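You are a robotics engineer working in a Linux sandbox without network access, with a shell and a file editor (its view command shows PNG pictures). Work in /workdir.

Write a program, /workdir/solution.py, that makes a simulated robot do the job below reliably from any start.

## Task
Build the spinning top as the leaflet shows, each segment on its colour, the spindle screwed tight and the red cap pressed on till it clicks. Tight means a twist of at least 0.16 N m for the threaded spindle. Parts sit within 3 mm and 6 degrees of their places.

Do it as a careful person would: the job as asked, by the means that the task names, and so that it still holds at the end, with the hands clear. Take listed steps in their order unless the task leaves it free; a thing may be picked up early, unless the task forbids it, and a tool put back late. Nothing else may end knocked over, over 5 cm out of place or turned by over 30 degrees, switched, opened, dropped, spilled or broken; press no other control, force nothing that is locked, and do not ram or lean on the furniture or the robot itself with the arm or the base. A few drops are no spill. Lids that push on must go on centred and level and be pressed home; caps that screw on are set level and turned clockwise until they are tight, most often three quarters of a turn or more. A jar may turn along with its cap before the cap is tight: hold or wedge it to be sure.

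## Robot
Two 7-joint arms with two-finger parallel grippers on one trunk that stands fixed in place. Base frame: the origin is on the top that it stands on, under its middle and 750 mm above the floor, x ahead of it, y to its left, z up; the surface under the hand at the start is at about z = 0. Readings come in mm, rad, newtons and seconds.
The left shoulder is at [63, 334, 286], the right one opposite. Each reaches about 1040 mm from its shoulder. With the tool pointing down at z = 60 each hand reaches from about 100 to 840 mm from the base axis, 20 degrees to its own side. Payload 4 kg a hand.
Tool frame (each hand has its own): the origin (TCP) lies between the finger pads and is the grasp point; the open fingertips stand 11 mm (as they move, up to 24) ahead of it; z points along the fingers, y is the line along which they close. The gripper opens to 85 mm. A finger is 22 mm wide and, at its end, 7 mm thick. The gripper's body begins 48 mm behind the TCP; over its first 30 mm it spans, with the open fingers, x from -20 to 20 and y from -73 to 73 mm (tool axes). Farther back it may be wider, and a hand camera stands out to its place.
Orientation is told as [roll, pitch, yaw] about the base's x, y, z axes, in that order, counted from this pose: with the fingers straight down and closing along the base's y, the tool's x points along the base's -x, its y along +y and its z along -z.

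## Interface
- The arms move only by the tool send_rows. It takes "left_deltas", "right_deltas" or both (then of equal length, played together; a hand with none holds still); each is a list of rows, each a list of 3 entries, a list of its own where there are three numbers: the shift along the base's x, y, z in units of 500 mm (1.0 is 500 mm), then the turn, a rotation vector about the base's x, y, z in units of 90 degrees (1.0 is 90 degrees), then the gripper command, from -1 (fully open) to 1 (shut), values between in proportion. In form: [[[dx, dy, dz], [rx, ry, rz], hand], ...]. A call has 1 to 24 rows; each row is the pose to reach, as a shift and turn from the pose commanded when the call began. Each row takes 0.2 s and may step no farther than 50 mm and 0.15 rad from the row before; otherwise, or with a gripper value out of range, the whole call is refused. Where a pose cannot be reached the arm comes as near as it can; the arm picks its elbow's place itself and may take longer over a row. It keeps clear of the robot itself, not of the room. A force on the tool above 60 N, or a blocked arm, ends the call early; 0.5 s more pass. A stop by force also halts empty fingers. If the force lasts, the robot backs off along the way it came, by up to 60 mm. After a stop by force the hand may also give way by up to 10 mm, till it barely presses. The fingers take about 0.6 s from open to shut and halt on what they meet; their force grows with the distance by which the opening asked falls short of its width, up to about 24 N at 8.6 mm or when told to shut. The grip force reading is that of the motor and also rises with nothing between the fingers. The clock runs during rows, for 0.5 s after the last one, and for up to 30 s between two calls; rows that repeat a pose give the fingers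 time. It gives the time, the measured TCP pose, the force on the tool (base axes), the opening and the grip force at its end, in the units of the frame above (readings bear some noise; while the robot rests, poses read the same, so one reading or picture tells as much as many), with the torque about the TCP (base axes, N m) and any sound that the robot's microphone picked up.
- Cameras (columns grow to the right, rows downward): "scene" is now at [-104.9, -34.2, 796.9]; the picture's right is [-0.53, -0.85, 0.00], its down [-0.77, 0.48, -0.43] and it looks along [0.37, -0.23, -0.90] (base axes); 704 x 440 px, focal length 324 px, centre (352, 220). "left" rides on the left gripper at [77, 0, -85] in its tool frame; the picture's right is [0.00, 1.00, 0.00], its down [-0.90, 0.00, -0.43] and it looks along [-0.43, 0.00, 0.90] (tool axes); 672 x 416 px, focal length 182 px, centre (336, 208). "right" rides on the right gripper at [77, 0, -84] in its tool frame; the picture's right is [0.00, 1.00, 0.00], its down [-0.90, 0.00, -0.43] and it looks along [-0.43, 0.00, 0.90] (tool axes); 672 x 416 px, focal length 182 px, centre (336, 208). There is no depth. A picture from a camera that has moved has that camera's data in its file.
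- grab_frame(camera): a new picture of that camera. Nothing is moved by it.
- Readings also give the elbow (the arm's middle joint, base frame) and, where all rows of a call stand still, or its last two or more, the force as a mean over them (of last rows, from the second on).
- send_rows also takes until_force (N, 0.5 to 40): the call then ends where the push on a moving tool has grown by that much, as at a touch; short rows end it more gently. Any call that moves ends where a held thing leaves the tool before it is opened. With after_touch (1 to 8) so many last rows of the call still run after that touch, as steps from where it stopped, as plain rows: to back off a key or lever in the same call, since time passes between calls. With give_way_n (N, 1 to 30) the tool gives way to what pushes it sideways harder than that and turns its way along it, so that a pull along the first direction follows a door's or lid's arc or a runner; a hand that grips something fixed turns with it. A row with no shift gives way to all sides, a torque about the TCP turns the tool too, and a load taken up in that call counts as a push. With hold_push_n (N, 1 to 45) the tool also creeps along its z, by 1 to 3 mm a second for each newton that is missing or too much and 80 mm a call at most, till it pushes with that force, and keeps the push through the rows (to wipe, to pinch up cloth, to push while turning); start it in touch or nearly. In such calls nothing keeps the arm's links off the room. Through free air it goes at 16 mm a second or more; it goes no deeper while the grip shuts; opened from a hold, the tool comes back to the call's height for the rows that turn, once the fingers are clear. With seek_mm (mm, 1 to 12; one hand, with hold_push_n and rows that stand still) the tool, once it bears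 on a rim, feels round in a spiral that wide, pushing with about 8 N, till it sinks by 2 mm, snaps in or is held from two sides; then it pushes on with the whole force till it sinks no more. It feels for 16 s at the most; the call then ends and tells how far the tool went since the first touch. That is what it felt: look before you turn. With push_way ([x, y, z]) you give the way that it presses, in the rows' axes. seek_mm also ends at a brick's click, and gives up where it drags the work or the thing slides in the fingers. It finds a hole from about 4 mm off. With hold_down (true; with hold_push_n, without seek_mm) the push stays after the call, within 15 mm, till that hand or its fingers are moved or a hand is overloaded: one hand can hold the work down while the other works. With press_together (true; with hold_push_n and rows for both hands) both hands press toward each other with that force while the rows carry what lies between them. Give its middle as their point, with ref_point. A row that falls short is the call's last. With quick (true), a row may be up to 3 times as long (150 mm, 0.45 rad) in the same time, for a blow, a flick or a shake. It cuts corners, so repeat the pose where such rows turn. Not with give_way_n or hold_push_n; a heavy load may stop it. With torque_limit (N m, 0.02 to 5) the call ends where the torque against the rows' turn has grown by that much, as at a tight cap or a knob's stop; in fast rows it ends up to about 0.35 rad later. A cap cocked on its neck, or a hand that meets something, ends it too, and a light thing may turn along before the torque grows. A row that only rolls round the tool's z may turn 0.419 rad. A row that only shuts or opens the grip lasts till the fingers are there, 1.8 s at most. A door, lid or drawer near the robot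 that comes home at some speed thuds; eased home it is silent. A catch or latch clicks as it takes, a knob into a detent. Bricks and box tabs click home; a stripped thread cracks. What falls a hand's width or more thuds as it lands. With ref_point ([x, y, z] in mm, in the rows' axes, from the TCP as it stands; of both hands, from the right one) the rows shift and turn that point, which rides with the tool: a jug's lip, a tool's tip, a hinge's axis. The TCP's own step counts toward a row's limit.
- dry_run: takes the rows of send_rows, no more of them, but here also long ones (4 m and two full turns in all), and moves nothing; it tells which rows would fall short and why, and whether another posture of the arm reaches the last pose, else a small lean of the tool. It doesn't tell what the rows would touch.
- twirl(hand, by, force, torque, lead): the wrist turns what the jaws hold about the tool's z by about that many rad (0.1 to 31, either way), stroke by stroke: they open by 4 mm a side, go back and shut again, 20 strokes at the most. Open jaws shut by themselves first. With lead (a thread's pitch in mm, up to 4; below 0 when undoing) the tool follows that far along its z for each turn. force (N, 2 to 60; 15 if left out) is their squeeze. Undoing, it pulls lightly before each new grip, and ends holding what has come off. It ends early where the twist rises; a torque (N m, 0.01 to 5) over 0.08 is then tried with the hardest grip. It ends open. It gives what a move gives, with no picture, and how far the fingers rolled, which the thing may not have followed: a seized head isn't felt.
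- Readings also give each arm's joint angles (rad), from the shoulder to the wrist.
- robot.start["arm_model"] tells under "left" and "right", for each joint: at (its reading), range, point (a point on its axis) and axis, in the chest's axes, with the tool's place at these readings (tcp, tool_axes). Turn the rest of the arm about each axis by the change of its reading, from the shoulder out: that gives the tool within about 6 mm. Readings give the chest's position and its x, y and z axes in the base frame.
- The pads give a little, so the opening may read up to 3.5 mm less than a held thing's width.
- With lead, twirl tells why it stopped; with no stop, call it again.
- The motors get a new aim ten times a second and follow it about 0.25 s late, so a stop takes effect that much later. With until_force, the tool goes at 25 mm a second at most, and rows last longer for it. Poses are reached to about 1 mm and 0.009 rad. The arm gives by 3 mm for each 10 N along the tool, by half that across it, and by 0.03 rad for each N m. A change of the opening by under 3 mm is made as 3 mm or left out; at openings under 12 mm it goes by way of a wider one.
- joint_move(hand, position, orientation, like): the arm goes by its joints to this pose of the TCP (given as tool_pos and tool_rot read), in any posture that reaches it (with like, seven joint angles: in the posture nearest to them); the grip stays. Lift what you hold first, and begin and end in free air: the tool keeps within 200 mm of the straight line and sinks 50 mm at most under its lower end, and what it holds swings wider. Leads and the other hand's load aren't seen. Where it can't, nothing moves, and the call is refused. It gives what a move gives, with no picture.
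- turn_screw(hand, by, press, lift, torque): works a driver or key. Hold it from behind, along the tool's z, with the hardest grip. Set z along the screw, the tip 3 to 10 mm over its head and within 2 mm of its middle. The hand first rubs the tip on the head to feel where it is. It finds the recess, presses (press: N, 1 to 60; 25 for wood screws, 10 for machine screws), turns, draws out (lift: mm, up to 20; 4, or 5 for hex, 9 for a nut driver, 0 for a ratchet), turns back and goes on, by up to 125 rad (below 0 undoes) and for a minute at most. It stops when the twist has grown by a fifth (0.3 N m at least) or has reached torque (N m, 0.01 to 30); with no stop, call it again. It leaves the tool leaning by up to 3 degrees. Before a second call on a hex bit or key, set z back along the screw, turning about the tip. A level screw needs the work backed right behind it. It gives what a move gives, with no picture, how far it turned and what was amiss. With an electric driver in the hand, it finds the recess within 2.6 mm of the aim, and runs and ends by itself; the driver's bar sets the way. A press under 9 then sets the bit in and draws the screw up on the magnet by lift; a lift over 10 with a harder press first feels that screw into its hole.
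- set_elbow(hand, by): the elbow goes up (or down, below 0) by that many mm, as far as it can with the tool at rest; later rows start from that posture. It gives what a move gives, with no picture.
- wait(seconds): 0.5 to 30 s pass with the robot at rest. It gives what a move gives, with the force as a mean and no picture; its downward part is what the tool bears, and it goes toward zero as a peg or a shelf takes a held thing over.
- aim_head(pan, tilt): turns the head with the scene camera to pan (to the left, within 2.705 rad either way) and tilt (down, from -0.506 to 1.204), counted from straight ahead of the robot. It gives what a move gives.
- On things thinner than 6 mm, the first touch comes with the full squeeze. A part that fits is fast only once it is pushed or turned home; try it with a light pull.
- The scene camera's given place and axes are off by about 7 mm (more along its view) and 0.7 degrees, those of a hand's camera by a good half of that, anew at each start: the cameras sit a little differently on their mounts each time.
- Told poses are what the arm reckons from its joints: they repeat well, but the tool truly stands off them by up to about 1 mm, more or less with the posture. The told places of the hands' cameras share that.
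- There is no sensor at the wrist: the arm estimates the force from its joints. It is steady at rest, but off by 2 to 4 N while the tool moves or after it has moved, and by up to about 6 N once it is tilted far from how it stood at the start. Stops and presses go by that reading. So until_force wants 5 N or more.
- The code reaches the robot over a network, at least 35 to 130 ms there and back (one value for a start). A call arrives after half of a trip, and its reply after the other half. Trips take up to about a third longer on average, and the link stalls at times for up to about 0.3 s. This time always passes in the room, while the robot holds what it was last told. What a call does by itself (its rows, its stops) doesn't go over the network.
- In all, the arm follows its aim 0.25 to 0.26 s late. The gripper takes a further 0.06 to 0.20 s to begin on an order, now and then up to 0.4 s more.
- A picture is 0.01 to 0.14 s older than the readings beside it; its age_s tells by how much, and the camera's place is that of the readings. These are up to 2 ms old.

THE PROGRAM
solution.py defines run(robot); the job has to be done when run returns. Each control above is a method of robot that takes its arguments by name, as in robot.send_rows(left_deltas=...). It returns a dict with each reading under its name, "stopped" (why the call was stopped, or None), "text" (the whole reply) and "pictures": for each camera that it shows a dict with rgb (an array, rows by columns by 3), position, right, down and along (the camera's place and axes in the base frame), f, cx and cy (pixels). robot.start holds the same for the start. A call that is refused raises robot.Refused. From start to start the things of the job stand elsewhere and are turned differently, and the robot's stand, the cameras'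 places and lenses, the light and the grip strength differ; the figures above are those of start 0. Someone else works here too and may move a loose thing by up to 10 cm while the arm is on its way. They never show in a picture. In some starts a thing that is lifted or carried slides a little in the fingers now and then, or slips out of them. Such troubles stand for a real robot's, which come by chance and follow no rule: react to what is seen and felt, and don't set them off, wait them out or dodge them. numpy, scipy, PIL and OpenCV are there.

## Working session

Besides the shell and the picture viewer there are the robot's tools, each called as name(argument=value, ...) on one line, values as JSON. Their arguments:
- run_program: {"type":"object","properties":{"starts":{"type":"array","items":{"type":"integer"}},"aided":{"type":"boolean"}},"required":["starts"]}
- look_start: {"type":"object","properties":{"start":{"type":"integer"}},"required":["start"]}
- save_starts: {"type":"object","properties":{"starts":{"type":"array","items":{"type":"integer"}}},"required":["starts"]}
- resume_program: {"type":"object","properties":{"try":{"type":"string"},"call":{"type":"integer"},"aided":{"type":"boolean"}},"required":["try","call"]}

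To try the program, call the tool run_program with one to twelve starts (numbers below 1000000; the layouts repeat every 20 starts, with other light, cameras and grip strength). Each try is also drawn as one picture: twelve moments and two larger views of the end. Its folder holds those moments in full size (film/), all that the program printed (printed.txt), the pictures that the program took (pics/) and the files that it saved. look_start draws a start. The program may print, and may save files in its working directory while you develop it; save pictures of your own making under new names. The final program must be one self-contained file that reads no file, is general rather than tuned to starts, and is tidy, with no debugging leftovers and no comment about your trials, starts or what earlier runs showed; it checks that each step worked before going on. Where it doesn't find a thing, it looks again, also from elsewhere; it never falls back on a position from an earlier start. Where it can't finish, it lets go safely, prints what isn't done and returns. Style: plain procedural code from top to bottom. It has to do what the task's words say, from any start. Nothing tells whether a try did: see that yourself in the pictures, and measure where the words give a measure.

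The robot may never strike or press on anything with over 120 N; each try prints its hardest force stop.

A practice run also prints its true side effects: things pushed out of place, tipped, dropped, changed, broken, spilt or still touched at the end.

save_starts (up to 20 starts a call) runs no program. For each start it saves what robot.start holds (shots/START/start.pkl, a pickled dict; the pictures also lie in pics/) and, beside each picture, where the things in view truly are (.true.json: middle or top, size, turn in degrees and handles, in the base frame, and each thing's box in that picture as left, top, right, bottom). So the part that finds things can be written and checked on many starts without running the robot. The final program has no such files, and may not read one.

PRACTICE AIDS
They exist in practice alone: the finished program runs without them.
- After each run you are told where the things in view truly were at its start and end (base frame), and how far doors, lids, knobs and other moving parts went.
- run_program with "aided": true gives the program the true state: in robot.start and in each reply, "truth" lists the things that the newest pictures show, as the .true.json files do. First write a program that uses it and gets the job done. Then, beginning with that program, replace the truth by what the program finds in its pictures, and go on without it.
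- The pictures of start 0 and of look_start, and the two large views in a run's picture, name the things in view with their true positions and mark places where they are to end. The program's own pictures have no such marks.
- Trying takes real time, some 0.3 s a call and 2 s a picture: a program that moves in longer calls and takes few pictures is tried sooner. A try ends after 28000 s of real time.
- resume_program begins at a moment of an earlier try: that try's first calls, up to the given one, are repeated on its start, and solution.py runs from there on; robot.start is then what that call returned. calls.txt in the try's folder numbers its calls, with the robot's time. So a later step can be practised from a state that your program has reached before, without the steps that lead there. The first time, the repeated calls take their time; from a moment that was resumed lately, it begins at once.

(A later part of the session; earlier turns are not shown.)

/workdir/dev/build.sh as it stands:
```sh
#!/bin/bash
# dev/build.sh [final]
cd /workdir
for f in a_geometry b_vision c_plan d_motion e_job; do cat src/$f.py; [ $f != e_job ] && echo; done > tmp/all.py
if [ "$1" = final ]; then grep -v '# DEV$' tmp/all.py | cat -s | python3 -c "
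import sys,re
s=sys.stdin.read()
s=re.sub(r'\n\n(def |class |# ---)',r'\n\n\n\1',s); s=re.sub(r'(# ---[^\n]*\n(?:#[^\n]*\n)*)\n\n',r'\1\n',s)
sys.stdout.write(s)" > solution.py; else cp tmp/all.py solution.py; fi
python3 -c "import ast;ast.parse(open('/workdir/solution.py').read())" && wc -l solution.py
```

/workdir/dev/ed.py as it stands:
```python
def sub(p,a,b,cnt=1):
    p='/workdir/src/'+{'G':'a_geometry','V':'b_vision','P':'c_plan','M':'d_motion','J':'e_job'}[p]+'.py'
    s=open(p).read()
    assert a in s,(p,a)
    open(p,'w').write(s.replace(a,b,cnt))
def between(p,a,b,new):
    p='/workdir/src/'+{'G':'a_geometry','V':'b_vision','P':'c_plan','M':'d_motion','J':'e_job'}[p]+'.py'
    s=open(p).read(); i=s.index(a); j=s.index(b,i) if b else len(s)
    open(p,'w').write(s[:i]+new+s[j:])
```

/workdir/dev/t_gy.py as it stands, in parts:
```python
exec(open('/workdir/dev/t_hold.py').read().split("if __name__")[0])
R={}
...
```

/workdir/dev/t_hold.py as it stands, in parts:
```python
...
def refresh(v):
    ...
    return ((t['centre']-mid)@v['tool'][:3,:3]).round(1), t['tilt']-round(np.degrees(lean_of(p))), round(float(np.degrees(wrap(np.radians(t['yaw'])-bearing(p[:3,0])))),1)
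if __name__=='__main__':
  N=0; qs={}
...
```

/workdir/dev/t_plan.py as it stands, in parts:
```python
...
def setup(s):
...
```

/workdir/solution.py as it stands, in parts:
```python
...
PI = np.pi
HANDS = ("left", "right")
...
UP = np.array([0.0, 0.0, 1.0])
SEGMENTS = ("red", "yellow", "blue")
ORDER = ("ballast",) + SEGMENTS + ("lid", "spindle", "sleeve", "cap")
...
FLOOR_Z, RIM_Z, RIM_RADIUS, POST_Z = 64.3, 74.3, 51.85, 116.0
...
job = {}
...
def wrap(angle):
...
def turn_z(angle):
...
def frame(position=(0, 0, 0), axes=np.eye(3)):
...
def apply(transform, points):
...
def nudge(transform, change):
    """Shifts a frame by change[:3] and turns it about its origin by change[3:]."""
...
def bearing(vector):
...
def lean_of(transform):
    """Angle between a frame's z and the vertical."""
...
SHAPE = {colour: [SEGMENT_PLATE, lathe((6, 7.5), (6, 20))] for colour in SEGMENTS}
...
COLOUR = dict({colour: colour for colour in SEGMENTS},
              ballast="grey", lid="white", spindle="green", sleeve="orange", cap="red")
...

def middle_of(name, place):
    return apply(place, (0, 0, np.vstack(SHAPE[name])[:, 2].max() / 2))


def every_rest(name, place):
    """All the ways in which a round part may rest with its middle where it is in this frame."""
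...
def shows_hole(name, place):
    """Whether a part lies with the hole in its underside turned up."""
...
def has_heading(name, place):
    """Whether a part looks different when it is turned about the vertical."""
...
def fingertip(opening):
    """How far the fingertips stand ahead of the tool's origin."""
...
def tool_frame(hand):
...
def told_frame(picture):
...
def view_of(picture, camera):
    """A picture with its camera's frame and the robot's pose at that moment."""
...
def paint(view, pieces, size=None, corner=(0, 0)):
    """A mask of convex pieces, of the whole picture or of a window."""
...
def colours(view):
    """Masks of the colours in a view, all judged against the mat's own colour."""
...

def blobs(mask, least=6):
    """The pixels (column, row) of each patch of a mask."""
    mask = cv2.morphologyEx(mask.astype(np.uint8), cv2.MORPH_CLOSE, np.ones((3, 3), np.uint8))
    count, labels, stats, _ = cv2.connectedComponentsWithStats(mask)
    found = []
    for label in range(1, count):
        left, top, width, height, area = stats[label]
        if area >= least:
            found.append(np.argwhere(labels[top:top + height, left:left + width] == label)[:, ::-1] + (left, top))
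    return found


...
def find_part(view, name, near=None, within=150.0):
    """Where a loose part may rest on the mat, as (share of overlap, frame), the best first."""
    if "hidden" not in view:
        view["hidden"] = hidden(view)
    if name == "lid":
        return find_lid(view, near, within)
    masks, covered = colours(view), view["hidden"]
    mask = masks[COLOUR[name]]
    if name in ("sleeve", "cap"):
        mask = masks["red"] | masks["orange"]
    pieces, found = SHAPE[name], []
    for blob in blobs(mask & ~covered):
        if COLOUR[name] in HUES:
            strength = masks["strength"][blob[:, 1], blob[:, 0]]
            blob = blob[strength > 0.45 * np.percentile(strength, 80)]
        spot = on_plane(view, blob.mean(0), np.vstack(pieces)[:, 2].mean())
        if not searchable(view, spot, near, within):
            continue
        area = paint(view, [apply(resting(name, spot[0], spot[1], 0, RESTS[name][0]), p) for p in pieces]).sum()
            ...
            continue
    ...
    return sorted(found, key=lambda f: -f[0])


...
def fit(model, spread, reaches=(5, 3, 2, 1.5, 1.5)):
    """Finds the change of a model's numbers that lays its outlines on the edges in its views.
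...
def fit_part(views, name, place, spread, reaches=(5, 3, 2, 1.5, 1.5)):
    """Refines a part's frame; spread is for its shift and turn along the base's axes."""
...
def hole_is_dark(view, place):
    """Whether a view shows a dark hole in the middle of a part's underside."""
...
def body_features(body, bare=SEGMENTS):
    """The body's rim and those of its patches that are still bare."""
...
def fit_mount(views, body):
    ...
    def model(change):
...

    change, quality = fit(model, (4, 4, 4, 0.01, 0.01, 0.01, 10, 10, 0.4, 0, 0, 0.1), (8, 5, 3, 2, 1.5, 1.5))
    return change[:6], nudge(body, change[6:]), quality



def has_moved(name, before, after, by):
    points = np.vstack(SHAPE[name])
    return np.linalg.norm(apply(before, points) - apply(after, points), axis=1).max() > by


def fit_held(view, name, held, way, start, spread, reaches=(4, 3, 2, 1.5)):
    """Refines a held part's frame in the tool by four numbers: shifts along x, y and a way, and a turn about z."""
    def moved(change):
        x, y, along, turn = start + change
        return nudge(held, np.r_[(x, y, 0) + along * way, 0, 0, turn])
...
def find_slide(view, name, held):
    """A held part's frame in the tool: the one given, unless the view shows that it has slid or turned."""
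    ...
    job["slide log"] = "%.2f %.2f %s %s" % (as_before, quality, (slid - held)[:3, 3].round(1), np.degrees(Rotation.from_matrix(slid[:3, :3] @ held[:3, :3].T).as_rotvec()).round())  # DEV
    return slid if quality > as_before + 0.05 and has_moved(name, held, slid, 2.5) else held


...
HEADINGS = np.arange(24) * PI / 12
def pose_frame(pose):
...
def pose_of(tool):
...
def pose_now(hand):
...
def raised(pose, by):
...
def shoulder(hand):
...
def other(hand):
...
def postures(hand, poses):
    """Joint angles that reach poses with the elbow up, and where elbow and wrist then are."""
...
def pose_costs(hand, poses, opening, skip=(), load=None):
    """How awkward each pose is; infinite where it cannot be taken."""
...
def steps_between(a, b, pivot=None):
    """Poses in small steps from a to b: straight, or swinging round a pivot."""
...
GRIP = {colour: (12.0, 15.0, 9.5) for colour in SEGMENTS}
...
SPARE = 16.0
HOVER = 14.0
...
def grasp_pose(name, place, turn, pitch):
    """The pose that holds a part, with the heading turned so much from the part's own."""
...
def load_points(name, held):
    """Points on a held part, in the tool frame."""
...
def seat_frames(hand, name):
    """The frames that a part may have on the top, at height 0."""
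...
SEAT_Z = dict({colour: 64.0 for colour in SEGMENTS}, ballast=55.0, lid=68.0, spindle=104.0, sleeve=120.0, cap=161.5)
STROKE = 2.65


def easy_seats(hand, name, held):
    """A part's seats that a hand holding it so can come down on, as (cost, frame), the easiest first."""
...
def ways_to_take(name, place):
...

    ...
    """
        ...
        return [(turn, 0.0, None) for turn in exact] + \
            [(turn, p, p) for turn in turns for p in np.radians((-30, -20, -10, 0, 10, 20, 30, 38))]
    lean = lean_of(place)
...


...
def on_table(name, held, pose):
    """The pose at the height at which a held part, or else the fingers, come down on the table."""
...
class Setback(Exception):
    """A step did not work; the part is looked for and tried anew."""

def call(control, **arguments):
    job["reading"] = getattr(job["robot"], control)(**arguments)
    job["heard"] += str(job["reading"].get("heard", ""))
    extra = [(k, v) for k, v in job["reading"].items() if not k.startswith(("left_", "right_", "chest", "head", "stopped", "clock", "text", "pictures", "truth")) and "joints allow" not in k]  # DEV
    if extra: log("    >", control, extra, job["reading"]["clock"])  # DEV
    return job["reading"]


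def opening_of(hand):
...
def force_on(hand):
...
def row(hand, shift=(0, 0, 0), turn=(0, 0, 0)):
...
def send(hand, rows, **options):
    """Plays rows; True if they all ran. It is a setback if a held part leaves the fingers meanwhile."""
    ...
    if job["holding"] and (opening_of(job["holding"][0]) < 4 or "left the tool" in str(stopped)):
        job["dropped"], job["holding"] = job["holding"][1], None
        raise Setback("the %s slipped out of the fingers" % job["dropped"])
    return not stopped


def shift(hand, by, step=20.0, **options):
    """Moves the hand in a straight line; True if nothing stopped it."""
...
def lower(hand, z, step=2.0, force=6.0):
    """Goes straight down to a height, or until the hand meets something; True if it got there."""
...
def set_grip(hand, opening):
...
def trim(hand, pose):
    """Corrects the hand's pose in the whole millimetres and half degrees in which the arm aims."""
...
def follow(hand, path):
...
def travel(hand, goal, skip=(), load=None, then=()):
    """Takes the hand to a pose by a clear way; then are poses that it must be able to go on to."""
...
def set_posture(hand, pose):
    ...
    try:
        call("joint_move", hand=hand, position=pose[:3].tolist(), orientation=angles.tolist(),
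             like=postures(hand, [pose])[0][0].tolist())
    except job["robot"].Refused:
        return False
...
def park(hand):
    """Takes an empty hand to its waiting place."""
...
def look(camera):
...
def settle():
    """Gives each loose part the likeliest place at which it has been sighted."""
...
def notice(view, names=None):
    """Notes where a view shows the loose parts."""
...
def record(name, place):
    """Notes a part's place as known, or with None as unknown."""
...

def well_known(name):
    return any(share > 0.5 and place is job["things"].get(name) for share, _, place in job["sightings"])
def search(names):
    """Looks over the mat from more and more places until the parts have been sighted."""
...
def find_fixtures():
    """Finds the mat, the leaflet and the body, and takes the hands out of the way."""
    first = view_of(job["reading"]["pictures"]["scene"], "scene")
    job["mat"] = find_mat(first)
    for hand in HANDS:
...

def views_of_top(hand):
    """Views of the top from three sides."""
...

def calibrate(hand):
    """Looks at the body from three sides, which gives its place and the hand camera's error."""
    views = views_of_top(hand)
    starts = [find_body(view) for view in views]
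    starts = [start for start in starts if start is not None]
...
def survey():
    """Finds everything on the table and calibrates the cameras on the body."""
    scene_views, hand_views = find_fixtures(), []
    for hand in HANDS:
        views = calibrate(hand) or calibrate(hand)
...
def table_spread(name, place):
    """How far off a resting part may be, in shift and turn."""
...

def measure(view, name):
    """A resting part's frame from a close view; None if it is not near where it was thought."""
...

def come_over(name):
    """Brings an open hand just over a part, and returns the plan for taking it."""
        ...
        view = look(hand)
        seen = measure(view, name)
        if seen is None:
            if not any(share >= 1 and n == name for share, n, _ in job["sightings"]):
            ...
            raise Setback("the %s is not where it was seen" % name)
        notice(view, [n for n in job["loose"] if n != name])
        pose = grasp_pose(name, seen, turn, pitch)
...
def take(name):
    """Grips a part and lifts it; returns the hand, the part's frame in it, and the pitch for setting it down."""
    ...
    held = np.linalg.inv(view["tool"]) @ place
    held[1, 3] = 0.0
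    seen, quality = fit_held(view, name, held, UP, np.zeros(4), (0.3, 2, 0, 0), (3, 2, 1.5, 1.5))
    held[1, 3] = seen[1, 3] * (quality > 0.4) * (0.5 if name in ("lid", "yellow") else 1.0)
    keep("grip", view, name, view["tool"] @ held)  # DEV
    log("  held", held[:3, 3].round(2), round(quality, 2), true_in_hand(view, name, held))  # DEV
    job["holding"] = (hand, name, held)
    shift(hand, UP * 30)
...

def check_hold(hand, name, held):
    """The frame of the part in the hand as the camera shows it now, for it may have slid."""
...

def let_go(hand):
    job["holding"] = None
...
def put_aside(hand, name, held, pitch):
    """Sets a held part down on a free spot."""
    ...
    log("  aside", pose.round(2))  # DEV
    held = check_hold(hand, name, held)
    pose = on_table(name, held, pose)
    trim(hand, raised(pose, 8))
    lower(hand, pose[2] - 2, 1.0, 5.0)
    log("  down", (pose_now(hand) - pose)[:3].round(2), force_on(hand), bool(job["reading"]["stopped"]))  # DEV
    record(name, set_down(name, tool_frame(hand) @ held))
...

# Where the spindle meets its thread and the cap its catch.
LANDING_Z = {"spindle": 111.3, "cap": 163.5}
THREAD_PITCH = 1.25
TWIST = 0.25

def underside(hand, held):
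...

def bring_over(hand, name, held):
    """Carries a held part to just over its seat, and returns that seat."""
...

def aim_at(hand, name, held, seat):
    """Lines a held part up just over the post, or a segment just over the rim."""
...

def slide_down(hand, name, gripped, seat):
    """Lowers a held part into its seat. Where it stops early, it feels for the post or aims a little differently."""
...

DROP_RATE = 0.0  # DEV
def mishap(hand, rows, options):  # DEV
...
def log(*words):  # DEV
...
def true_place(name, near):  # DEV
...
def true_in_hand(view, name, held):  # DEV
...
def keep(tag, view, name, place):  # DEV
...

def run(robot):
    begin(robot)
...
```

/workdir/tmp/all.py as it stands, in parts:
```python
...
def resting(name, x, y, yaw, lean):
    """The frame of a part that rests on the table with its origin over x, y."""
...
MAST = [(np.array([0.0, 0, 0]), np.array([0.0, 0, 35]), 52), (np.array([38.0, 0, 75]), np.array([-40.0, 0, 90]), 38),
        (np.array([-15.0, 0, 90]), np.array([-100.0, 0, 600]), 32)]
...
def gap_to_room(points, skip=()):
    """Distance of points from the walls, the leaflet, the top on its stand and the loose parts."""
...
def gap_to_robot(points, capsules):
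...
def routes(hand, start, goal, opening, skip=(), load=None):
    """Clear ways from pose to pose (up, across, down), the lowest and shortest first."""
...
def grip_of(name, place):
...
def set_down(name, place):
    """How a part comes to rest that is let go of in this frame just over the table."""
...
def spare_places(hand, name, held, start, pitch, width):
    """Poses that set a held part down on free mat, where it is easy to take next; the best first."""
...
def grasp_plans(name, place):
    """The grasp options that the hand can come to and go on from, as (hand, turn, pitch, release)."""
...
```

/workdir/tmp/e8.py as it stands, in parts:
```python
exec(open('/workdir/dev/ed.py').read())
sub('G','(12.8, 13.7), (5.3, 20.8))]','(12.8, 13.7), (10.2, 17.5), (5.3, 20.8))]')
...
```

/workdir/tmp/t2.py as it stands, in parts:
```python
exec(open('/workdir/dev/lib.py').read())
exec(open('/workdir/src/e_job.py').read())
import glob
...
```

View /workdir/tmp/a.png

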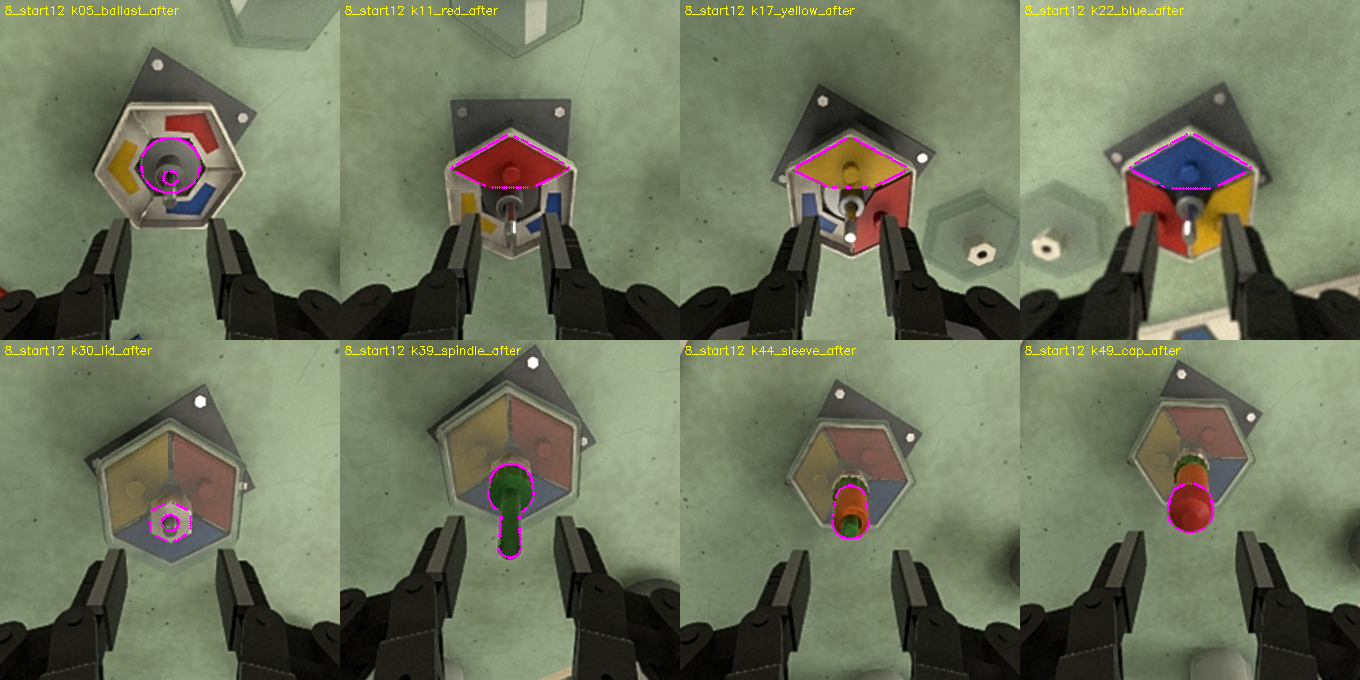

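```bash
cd /workdir; cp -r src tmp/src_ctx5a; python3 - <<'E'
exec(open('/workdir/dev/ed.py').read())
sub('G','''def middle_of(name, place):
    return apply(place, (0, 0, np.vstack(SHAPE[name])[:, 2].max() / 2))
''','''def height_of(name):
    return np.vstack(SHAPE[name])[:, 2].max()


def middle_of(name, place):
    return apply(place, (0, 0, height_of(name) / 2))
''')
sub('V','''    masks, covered = colours(view), view["hidden"]
    mask = masks[COLOUR[name]]
    if name in ("sleeve", "cap"):
        mask = masks["red"] | masks["orange"]
    pieces, found = SHAPE[name], []
    for blob in blobs(mask & ~covered):''','''    masks, covered, pieces, found = colours(view), view["hidden"], SHAPE[name], []
    for blob in blobs(coloured_like(view, name) & ~covered):''')
sub('V','''def blobs(mask''','''def coloured_like(view, name):
    masks = colours(view)
    return masks["red"] | masks["orange"] if name in ("sleeve", "cap") else masks[COLOUR[name]]


def blobs(mask''')
sub('V','''    return change[:6], nudge(body, change[6:]), quality


''','''    return change[:6], nudge(body, change[6:]), quality


def body_seen(view, name, held):
    """The body's frame as it looks past a held part, which takes out the error of the arm's posture."""
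    body, bare = job["body"][view["camera"]], SEGMENTS[max(0, ORDER.index(name) - 1):]
    view = {key: value for key, value in view.items() if key != "screen"}
    view["fingers"] = view["fingers"] + [apply(view["tool"] @ held, piece) for piece in SHAPE[name]]
    change, quality = fit(lambda c: [(view, body_features(nudge(body, c), bare))], (2, 2, 0, 0, 0, 0.04), (4, 3, 2, 1.5))
    log("  body", change[:2].round(2), round(np.degrees(change[5]), 1), round(quality, 2))  # DEV
    return nudge(body, change) if quality > 0.7 else body

''')
sub('V','''    return slid if quality > as_before + 0.05 and has_moved(name, held, slid, 2.5) else held''','''    gain = quality - as_before
    return slid if gain > 0.05 and has_moved(name, held, slid, 2.5 if gain < 0.25 else 1.2) else held''')
sub('P','np.radians((-30, -20, -10, 0, 10, 20, 30, 38))','np.radians((-45, -38, -30, -20, -10, 0, 10, 20, 30, 38, 45))')
sub('M','''def call(control, **arguments):
    job["reading"] = getattr(job["robot"], control)(**arguments)
''','''def call(control, **arguments):
    try:
        job["reading"] = getattr(job["robot"], control)(**arguments)
    except job["robot"].Refused as refusal:
        raise Setback("%s was refused: %s" % (control, refusal))
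''')
sub('M','''        job["dropped"], job["holding"] = job["holding"][1], None
        raise Setback("the %s slipped out of the fingers" % job["dropped"])
''','''        name = job["holding"][1]
        lose_track(name)
        raise Setback("the %s slipped out of the fingers" % name)
''')
sub('M','''             like=postures(hand, [pose])[0][0].tolist())
    except job["robot"].Refused:''','''             like=postures(hand, [pose])[0][0].tolist())
    except Setback:''')
sub('P','''STROKE = 2.65
''','''# Where the spindle meets its thread and the cap its catch.
LANDING_Z = dict(SEAT_Z, spindle=111.3, cap=163.5)
STROKE = 2.65
''')

sub('J','''def well_known(name):''','''def lose_track(name):
    """Notes that a part has left the fingers: it may lie anyhow on the mat, or sit on the top."""
    job["holding"], job["top"] = None, max(job["top"], LANDING_Z[name] + height_of(name))
    job["unsure"].add(name)
    record(name, None)


def well_known(name):''')
sub('J','''    first = view_of(job["reading"]["pictures"]["scene"], "scene")
''','''    first = look("scene")
''')
between('J','def views_of_top','def calibrate','''def views_round(hand, place, z):
    """Views from three sides, with the open hand at a height over a place."""
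    poses = np.array([np.r_[place[:2, 3], z, heading, 0.0] for heading in HEADINGS])
    park(other(hand))
    angles, easy, views = postures(hand, poses)[0], np.flatnonzero(pose_costs(hand, poses, 85) < 4), []
    set_grip(hand, 85.0)
    for wrist in (-1.9, 0.0, 1.9) if len(easy) else ():
        if travel(hand, poses[easy[np.argmin(abs(angles[easy, 6] - wrist))]]):
            views.append(look(hand))
    return views


def handiest(place):
    """The hands in the order in which they reach a place with ease."""
    return sorted(job["hands"], key=lambda hand: abs(np.linalg.norm(place[:2, 3] - shoulder(hand)[:2]) - 430))


''')
sub('J','''    views = views_of_top(hand)
''','''    views = views_round(hand, job["body"][hand], POST_Z + 44)
    park(hand)
''')
sub('J','''    scene_views, hand_views = find_fixtures(), []
''','''    job.update(hands=[], body={}, sightings=[], mount={camera: np.zeros(6) for camera in HANDS + ("scene",)})
    scene_views, hand_views = find_fixtures(), []
''')
between('J','def measure(','def come_over','''def measure(views, name, habit=0.25):
    """A resting part's frame from close views; habit favours the way in which it was thought to rest."""
    expected = job["things"][name]
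    found = [sighting for view in views for sighting in find_part(view, name, middle_of(name, expected), 135.0)]
    starts = [place for _, place in sorted(found, key=lambda sighting: -sighting[0])[:4]]
    if name in ("ballast", "cap"):
        starts = [rest for place in starts[:2] for rest in every_rest(name, place)]
    starts.append(expected)
    if name == "lid":
        starts = [place @ frame(axes=turn_z(k * PI / 9)) for place in starts for k in range(3)]
    fits = []
    for start in starts:
        place, quality = fit_part(views, name, start, table_spread(name, start))
        score = quality + habit * (place[:3, 2] @ expected[:3, 2] > 0.9)
        if name == "cap" and shows_hole(name, place):
            score += np.mean([hole_is_dark(view, place) for view in views]) - 0.5
        fits += [(score, place)] * int(quality > 0.45)
    log("  measure", name, len(views), [(p[:3, 3].round(2).tolist(), int(round(np.degrees(bearing(p[:3, 1])) - 90)), int(round(np.degrees(lean_of(p)))), float(round(q, 2))) for q, p in sorted(fits, key=lambda f: -f[0])[:2]], job["reading"]["clock"], true_place(name, middle_of(name, expected)))  # DEV
    _, place = max(fits, key=lambda f: f[0], default=(0.0, None))
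    for view in views: keep("measure" if len(views) == 1 else "inspect", view, name, place if fits else expected)  # DEV
    if place is None:
        if not any(share >= 1 and n == name for share, n, _ in job["sightings"]):
            job["mistakes"].append((name, middle_of(name, expected)))
        record(name, None)
        for view in views:
            notice(view)
        raise Setback("the %s is not where it was seen" % name)
    if name == "lid" or not has_heading(name, place):
        step = PI / 3 if name == "lid" else 1e-3
        turn = wrap(bearing(expected[:3, 1]) - bearing(place[:3, 1]))
        place = frame(place[:3, 3], turn_z(np.round(turn / step) * step) @ place[:3, :3])
    record(name, place)
    return place


def inspect(name):
    """Looks at a part from several sides, to tell how it has come to rest."""
    place = job["things"][name]
    for z in (100.0, 150.0, 230.0):
        for hand in handiest(place):
            views = views_round(hand, place, z)
            if len(views) > 1:
                measure(views, name, habit=0.0)
                return


''')
between('J','''        seen = measure(view, name)
''','''        notice(view, [n for n''','''        seen = measure([view], name)
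''')
between('J','''    held[1, 3] = 0.0
''','''    keep("grip"''','''    held[1, 3] = 0.0
    seen, quality = fit_held(view, name, held, UP, np.zeros(4), (0.3, 2, 0, 0), (3, 2, 1.5, 1.5))
    if quality > 0.4:
        job["jaw middle"][hand] += (0.15 if name in ("lid", "yellow") else 1.0) * np.array([seen[1, 3], 1.0])
    held[1, 3] = job["jaw middle"][hand][0] / job["jaw middle"][hand][1]
''')
between('J','def check_hold','def let_go','''def check_hold(view):
    """The held part's frame in the tool as a view shows it now, for it may have slid."""
    hand, name, held = job["holding"]
    keep("hold", view, name, view["tool"] @ held)  # DEV
    slid = find_slide(view, name, held)
    log("  hold", opening_of(hand), job["slide log"], job["reading"]["clock"], true_in_hand(view, name, held), "SLID" * (slid is not held))  # DEV
    job["holding"] = (hand, name, slid)
    return slid


''')
between('J','''    held = check_hold(hand, name, held)
    pose = on_table''','''    log("  down", (pose_now''','''    held = check_hold(look(hand))
    pose = on_table(name, held, pose)
    trim(hand, raised(pose, 8))
    for _ in range(2):
        if tool_frame(hand)[2, 3] > pose[2] + 1.5:
            lower(hand, pose[2] - 2, 1.0, 5.0)
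''')
between('J','# Where the spindle meets','THREAD_PITCH','')
between('J','def bring_over','def aim_at','''def carry_low(hand, name, held, pose):
    """Brings a held part close to the stand just over the mat, so that it cannot fall far on the way."""
    now, load = pose_now(hand), load_points(name, held)
    back = np.linalg.norm((now - pose)[:2])
    spots = [np.r_[pose[:2] + (now - pose)[:2] * away / back, pose[2] - SEAT_Z[name] + z, heading, 0.0]
             for heading in (pose[3], now[3]) for away in (145, 185) for z in (30, 58) if back > away + 20]
    for spot in spots:
        if pose_costs(hand, [spot], opening_of(hand), (name,), load)[0] < 2.5 and travel(hand, spot, (name,), load):
            return


def bring_over(hand, name, held):
    """Carries a held part to just over its seat, and returns that seat."""
    rise = job["top"] + HOVER - SEAT_Z[name]
    for _, seat in easy_seats(hand, name, held)[:8]:
        pose = pose_of(seat @ np.linalg.inv(held))
        carry_low(hand, name, held, pose)
        if travel(hand, raised(pose, rise), (name,), load_points(name, held), then=[pose]):
            return seat
    raise Setback("no way to the top was found for the %s" % name)


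''')
between('J','def slide_down','DROP_RATE = 0.0','''def slide_down(hand, name, seat):
    """Lowers a held part into its seat. Where it stops early, it feels for the post or aims a little differently."""
    for outward in (0.0, -1.0, 1.0):
        view = look(hand)
        held = check_hold(view)
        body = body_seen(view, name, held) if name in ORDER[:5] else job["body"][hand]
        aim = body @ np.linalg.inv(job["body"][hand]) @ seat @ frame((outward * (name in SEGMENTS), 0, 0))
        aim_at(hand, name, held, aim)
        log("  over", (tool_frame(hand) @ held - aim)[:3, 3], job["reading"]["clock"])  # DEV
        for feel in (False, False) + (True, False) * (name not in SEGMENTS):
            if feel:
                send(hand, [row(hand)] * 2, hold_push_n=8.0, seek_mm=3.0)
                log("  seek", job["reading"]["stopped"])  # DEV
            else:
                lower(hand, tool_frame(hand)[2, 3] - underside(hand, held) + LANDING_Z[name] - 3, 3.0, 7.0)
            log("  down", (tool_frame(hand) @ held)[:3, 3], force_on(hand), job["reading"]["stopped"] and job["reading"]["stopped"][25:70], opening_of(hand), job["reading"]["clock"])  # DEV
            if underside(hand, held) < LANDING_Z[name] + (2.2 if name == "spindle" else 3.0):
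                return
        shift(hand, UP * round(job["top"] + HOVER - underside(hand, held)))
    raise Setback("the %s does not go down into its seat" % name)


def put_on(hand, name, held):
    """Carries a held part to the top and leaves it in its seat; the spindle stays in the grip."""
    seat = bring_over(hand, name, held)
    job["heard"] = ""
    slide_down(hand, name, seat)
    if name == "cap":
        lower(hand, tool_frame(hand)[2, 3] - 6, 1.0, 13.0)
        log("  press", pose_now(hand), force_on(hand), job["heard"])  # DEV
    lose_track(name)
    if name != "spindle":
        let_go(hand)


def reach_for_spindle(hand, z):
    """Brings the open fingers round the nut of the spindle that stands on the post."""
    place = frame(UP * z) @ job["body"][hand]
    pose = grasp_pose("spindle", place, 0, 0)
    held = np.linalg.inv(pose_frame(pose)) @ place
    set_grip(hand, GRIP["spindle"][0] + SPARE)
    aim_at(hand, "spindle", held, bring_over(hand, "spindle", held))
    if not any(lower(hand, pose[2], 4.0, 8.0) for _ in range(2)):
        raise Setback("the fingers met something over the spindle")


def screw_tight(hand, z):
    """Turns the spindle clockwise, down from a height, until the twist has twice risen to the mark."""
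    heading, left, stops = pose_now(hand)[3], z - SEAT_Z["spindle"], 0
    tight = np.r_[grasp_pose("spindle", frame(UP * SEAT_Z["spindle"]) @ job["body"][hand], 0, 0)[:3], heading, 0]
    log("  start", pose_now(hand), job["reading"][hand + "_joint angles"])  # DEV
    for _ in range(12):
        reading = call("twirl", hand=hand, by=31.0, force=20.0, torque=TWIST, lead=THREAD_PITCH)
        job["grip"][hand] = 1 - 2 * opening_of(hand) / 85
        left -= reading["fingers rolled"] * THREAD_PITCH / (2 * PI)
        stops += "torque asked" in str(reading["stopped"]) and left < 1.5
        look(hand)  # DEV
        log("  twirl", reading["stopped"], round(reading["fingers rolled"], 1), pose_now(hand), reading[hand + "_joint angles"], [(t["yaw"], t["centre"][2]) for t in job["truth"] or () if "spindle" in t["name"] or "body" in t["name"]])  # DEV
        if stops == 2:
            return
        now, start = pose_now(hand), raised(tight, max(left, 0.0) + 1)
        follow(hand, steps_between(now, np.r_[start[:3], now[3] + wrap(heading - now[3] - 1.3) + 1.3, 0]))
        trim(hand, start)
    raise Setback("the spindle does not come tight")


def press_home(hand):
    """Presses the cap down with the fingertips, harder each time, unless it has clicked."""
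    on_top = SEAT_Z["cap"] + height_of("cap") + fingertip(0)
    for push in (20.0, 35.0):
        if "snap" in job["heard"]:
            return
        shift(hand, UP * max(0.0, on_top + 12 - tool_frame(hand)[2, 3]))
        set_grip(hand, 0.0)
        trim(hand, np.r_[job["body"][hand][:2, 3], on_top + 10, pose_now(hand)[3], 0])
        lower(hand, on_top - 0.35 * push - 2, 1.0, push)
        log("  tips", pose_now(hand)[2] - on_top, force_on(hand), job["heard"])  # DEV
    if "snap" not in job["heard"]:
        raise Setback("the cap does not click")


def height_on_top(views, name):
    """The height at which the views show a part on the top; None unless its outline and colour are at its seat."""
    seat, travel_left = seat_frames(views[0]["camera"], name)[0], LANDING_Z[name] - SEAT_Z[name]
    spread = (1, 1, travel_left / 2, 0, 0, 0.02 * has_heading(name, seat))
    fits = [fit_part(views, name, frame(UP * z) @ seat, spread) for z in {SEAT_Z[name], LANDING_Z[name]}]
    place, quality = max(fits, key=lambda f: f[1])
    for view in views: keep("after", view, name, place)  # DEV
    log("  after", (place - seat)[:3, 3], round(quality, 2), true_place(name, middle_of(name, place)))  # DEV
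    if name in ("ballast", "lid"):
        return place[2, 3] if quality > 0.55 else None
    pieces = [apply(place, piece) for piece in SHAPE[name]]
    inside = [coloured_like(view, name)[paint(view, pieces) > paint(view, view["fingers"])] for view in views]
    log("  colour", np.concatenate(inside).mean().round(2))  # DEV
    return place[2, 3] if quality > 0.3 and np.concatenate(inside).mean() > 0.55 else None


def find_on_top(name):
    """Looks whether a part sits on the top; returns the hand that looked and the part's height."""
    for hand in handiest(job["body"]["scene"]):
        views = views_round(hand, job["body"][hand], job["top"] + 44)
        if views:
            return hand, height_on_top(views, name)
    return None, None


def locate(name):
    """Looks afresh for a part on the mat, from more places if need be."""
    for hand in HANDS:
        park(hand)
    job["sightings"] = [(min(share, 0.55), n, place) for share, n, place in job["sightings"]]
    notice(look("scene"))
    search([name])
    if name not in job["things"]:
        job["mistakes"] = []
        raise Setback("the %s is not to be seen" % name)


def fetch(name):
    """Takes a part, by way of the table if need be, and puts it on the top; returns the hand that did."""
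    locate(name)
    for _ in range(6):
        if name in job["unsure"]:
            inspect(name)
        hand, held, release = take(name)
        if release is None:
            put_on(hand, name, held)
            return hand
        put_aside(hand, name, held, release)
    raise Setback("the %s could not be taken the right way" % name)


def mount_part(name):
    """Puts a part on the top unless it is there, fastens it, and checks that it is in its seat."""
    hand, z = find_on_top(name) if name in job["unsure"] and name not in job["things"] else (None, None)
    if z is None:
        hand, z = fetch(name), LANDING_Z[name]
    elif name == "spindle":
        reach_for_spindle(hand, z)
    if name == "spindle":
        screw_tight(hand, z)
    if name == "cap":
        press_home(hand)
    shift(hand, UP * max(10.0, job["top"] + 50 - tool_frame(hand)[2, 3]))
    z = height_on_top([look(hand)], name)
    if z is None or z > SEAT_Z[name] + 4:
        raise Setback("the %s is not seen in its seat" % name)
    job["loose"].remove(name)
    settle()


def withdraw():
    """Sets down what is held, and takes the hands away."""
    if job["holding"]:
        hand, name, held = job["holding"]
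        shift(hand, UP * max(20.0, safe_height(hand) - 30 - underside(hand, held)))
        put_aside(hand, name, held, pose_now(hand)[4])
    log("  away", [pose_now(h) for h in job["away"]], job["reading"]["clock"])  # DEV
    for hand in sorted(job["away"]):
        if job["grip"][hand] > 0.99:
            set_grip(hand, opening_of(hand) + SPARE)
        shift(hand, UP * max(0.0, safe_height(hand) - tool_frame(hand)[2, 3]))
        park(hand)
    look("scene"); log("  rests", [(t["name"][-8:], t["centre"], t["yaw"], t["tilt"]) for t in job["truth"] or () if any(("segment" if n in SEGMENTS else n) in t["name"] for n in job["loose"][:1])])  # DEV


def safe_height(hand):
    """The height from which a hand can move off to any side."""
    near_top = np.linalg.norm((tool_frame(hand) - job["body"][hand])[:2, 3]) < 130
    return job["top"] + 45 if near_top else 100.0


def persist(tries, step, *arguments, then=None):
    """Tries a step until it works; after each setback it does what then names."""
    for _ in range(tries):
        try:
            step(*arguments)
            return True
        except Setback as setback:
            print("Setback:", setback)
            log("SETBACK", setback, job["reading"]["clock"])  # DEV
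            job["failed"] += [job.pop("attempt")] if "attempt" in job else []
            if then and not persist(3, then):
                break
    return False


def begin(robot):
    job.clear()
    job.update({"robot": robot, "reading": robot.start, "arm model": robot.start["arm_model"], "heard": "",
                "top": POST_Z, "away": set(HANDS), "grip": dict.fromkeys(HANDS, -1.0), "holding": None,
                "jaw middle": {hand: np.array([0.0, 0.15]) for hand in HANDS},
                "loose": list(ORDER), "things": {}, "mistakes": [], "unsure": set(), "failed": []})
    job["tool in camera"] = {hand: np.linalg.inv(told_frame(robot.start["pictures"][hand])) @ tool_frame(hand)
                             for hand in HANDS}


''')
between('J','def run(robot)',None,'''def let_go_here():
    """Lowers what is still held until it rests on something, and opens the fingers."""
    hand = job["holding"][0]
    lower(hand, 20.0, 4.0)
    let_go(hand)


def run(robot):
    begin(robot)
    np.set_printoptions(precision=2, suppress=True, linewidth=200)  # DEV
    if persist(3, survey):
        for name in ORDER:
            if not persist(8, mount_part, name, then=withdraw):
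                break
        if not persist(2, withdraw) and job["holding"]:
            persist(1, let_go_here)
            persist(2, withdraw)
    print("Not done: " + ", ".join(job["loose"]) if job["loose"] else "The top is built.")
''')
E
dev/build.sh; python3 -m pyflakes solution.py 2>/dev/null | head; grep -n "fallen\|views_of_top\|dropped" src/*.py | cut -c1-120
```

```text
1763 solution.py
```

```bash
cd /workdir; cat > dev/t_seat.py <<'E'
exec(open('/workdir/dev/t_hold.py').read().split("if __name__")[0])
exec(open('/workdir/src/e_job.py').read())
def keep(*a): pass
L=[]
def log(*a): L.append(a)
P={};N={}
for r in sorted(glob.glob('runs/'+sys.argv[1])):
  for f in sorted(glob.glob(f'{r}/k*_after.pkl')):
    v,n,p,b=pickle.load(open(f,'rb')); refresh(v); job.clear(); job.update(b)
    z=height_on_top([v],n); P.setdefault(n,[]).append(None if z is None else round(float(z-SEAT_Z[n]),1))
    if n!='cap': m=ORDER[ORDER.index(n)+1]; N.setdefault(m,[]).append(height_on_top([v],m) is not None)
for m in ORDER: print(m,P[m],sum(N.get(m,[])))
E
python3 dev/t_seat.py '01[78]_*'
cat > tmp/t3.py <<'E'
exec(open('/workdir/dev/t_hold.py').read().split("if __name__")[0])
exec(open('/workdir/src/e_job.py').read())
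def keep(*a): pass
def log(*a): print(*a)
def record(*a): pass
for ks in ((48,49),(48,54),(48,49,54),(55,56),(43,44)):
    vs=[]
    for k in ks:
        v,n,p,b=pickle.load(open(f'runs/018_start14/k{k}_cap_measure.pkl','rb')); refresh(v); vs.append(v)
    job.clear(); job.update(b); job.update(things={n:p},reading={'clock':0}); t=time.time(); measure(vs,n,0); print(time.time()-t)
E
python3 tmp/t3.py
```

```text
ballast [-0.1, -0.0, 0.0, 0.0, -0.1, -0.0, -0.1, 0.1, -0.0, 0.0] 0
red [-0.1, 0.0, 0.0, 0.0, -0.1, -0.0, 0.0, 0.1, -0.0, 0.0] 0
yellow [-0.1, -0.0, 0.0, 0.0, -0.1, -0.0, -0.1, 0.0, -0.0, 0.0] 0
blue [-0.1, -0.0, 0.0, -0.0, -0.1, 0.1, 0.0, 0.1, -0.0, 0.0] 0
lid [-0.1, -0.0, 0.0, -0.0, -0.1, -0.0, -0.1, 0.1, -0.0, 0.0] 0
spindle [0.8, 0.6, 1.4, -0.6, 0.9, 0.2, 0.8, 1.5, 0.8] 0
sleeve [-0.1, 0.0, -0.0, 0.0, -0.0, 0.1, -0.0, 0.0] 0
cap [-0.1, -0.2, -0.1, -0.3, -0.1, -0.5, -0.1] 0
  measure cap 2 [([481.99, -179.05, 12.8], -239, 90, 0.79), ([481.95, -179.0, 12.8], -239, 90, 0.77)] 0 ('TRUE', [476.0, -171.0, 13.0], 31.0, 90)
0.8779118061065674
  measure cap 2 [([481.95, -179.44, 12.8], -240, 90, 0.79), ([481.92, -179.41, 12.8], -240, 90, 0.78)] 0 ('TRUE', [476.0, -171.0, 13.0], 31.0, 90)
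0.8358263969421387
  measure cap 3 [([482.01, -179.2, 12.8], -239, 90, 0.83), ([481.99, -179.17, 12.8], -239, 90, 0.81)] 0 ('TRUE', [476.0, -171.0, 13.0], 31.0, 90)
1.1023447513580322
  measure cap 2 [([481.78, -179.38, 12.8], -240, 90, 0.77), ([481.77, -179.36, 12.8], -240, 90, 0.77)] 0 ('TRUE', [476.0, -171.0, 13.0], 31.0, 90)
0.7276415824890137
  measure cap 2 [([346.83, -367.35, 20.21], -159, 146, 1.41), ([346.72, -367.02, 20.21], -154, 146, 1.37)] 0 ('TRUE', [340.0, -370.0, 12.0], 122.0, 146)
0.8128073215484619
```

```bash
cd /workdir; cat > dev/t_cover.py <<'E'
# t_cover.py starts step : which places/rests have a whole chain of grasps
exec(open('/workdir/dev/t_plan.py').read().split("import os")[0])
def log(*a): pass
def chain(n):
    k=0
    for step in range(4):
        pl=job['things'][n]; w=grip_of(n,pl)[0]; o=next(grasp_plans(n,pl),None)
        if o is None: return 'X' if step==0 else 'x'
        h,turn,pitch,rel=o; g=grasp_pose(n,pl,turn,pitch); held=np.linalg.inv(pose_frame(g))@pl; L=load_points(n,held)
        if rel is None:
            for _,seat in easy_seats(h,n,held)[:8]:
                goal=raised(pose_of(seat@np.linalg.inv(held)),job['top']+14-SEAT_Z[n])
                if next(routes(h,raised(g,30),goal,w,(n,),L),None) is not None: return str(step)
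            return 'r'
        sp=spare_places(h,n,held,raised(g,40),rel,w)[0]
        job['things'][n]=set_down(n,pose_frame(sp)@held)
    return 'L'
rng=np.random.default_rng(0); step=int(sys.argv[2])
CASES=[('ballast',0),('red',0),('lid',0),('spindle',100),('sleeve',0),('sleeve',90),('cap',0),('cap',90),('cap',146)]
if len(sys.argv)>3: CASES=[c for c in CASES if '%s%d'%c in sys.argv[3].split(',')]
for s in map(int,sys.argv[1].split(',')):
    d=setup(s); job['failed']=[]; b=job['body']['scene'][:3,3]; print('start',s,b,job['leaflet'],job['mat'],flush=True)
    for n,lean in CASES:
        job['top']={'sleeve':177,'cap':177}.get(n,116); t0=time.time(); rows=[]
        for x in np.arange(b[0]+300,b[0]-330,-step):
            row=''
            for y in np.arange(b[1]+560,b[1]-561,-step):
                job['things']={}; p=np.array([[x,y,5.]]); r={'lid':57,'red':35,'spindle':35}.get(n,15 if n!='ballast' else 22)
                caps=MAST+[(shoulder(h)*(1,1,0),shoulder(h),50) for h in HANDS]
                if min(gap_to_room(p)[0],gap_to_robot(p,caps)[0])<r: row+=' '; continue
                pl=resting(n,0,0,rng.uniform(0,2*PI),np.radians(lean)); pl[:2,3]+=(x,y)-middle_of(n,pl)[:2]
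                job['things']={n:pl}; row+=chain(n)
            rows.append('%4d |%s|'%(x,row))
        print(n,lean,'%.0fs'%(time.time()-t0)); print('\n'.join(rows),flush=True)
E
nohup python3 dev/t_cover.py 0 50 > tmp/cover0.txt 2>&1 &
sleep 45; cat tmp/cover0.txt
```

```text
start 0 [ 293. -190.    0.] [554.  -96.    0.1] [ -40.  760. -820.  460.]
```

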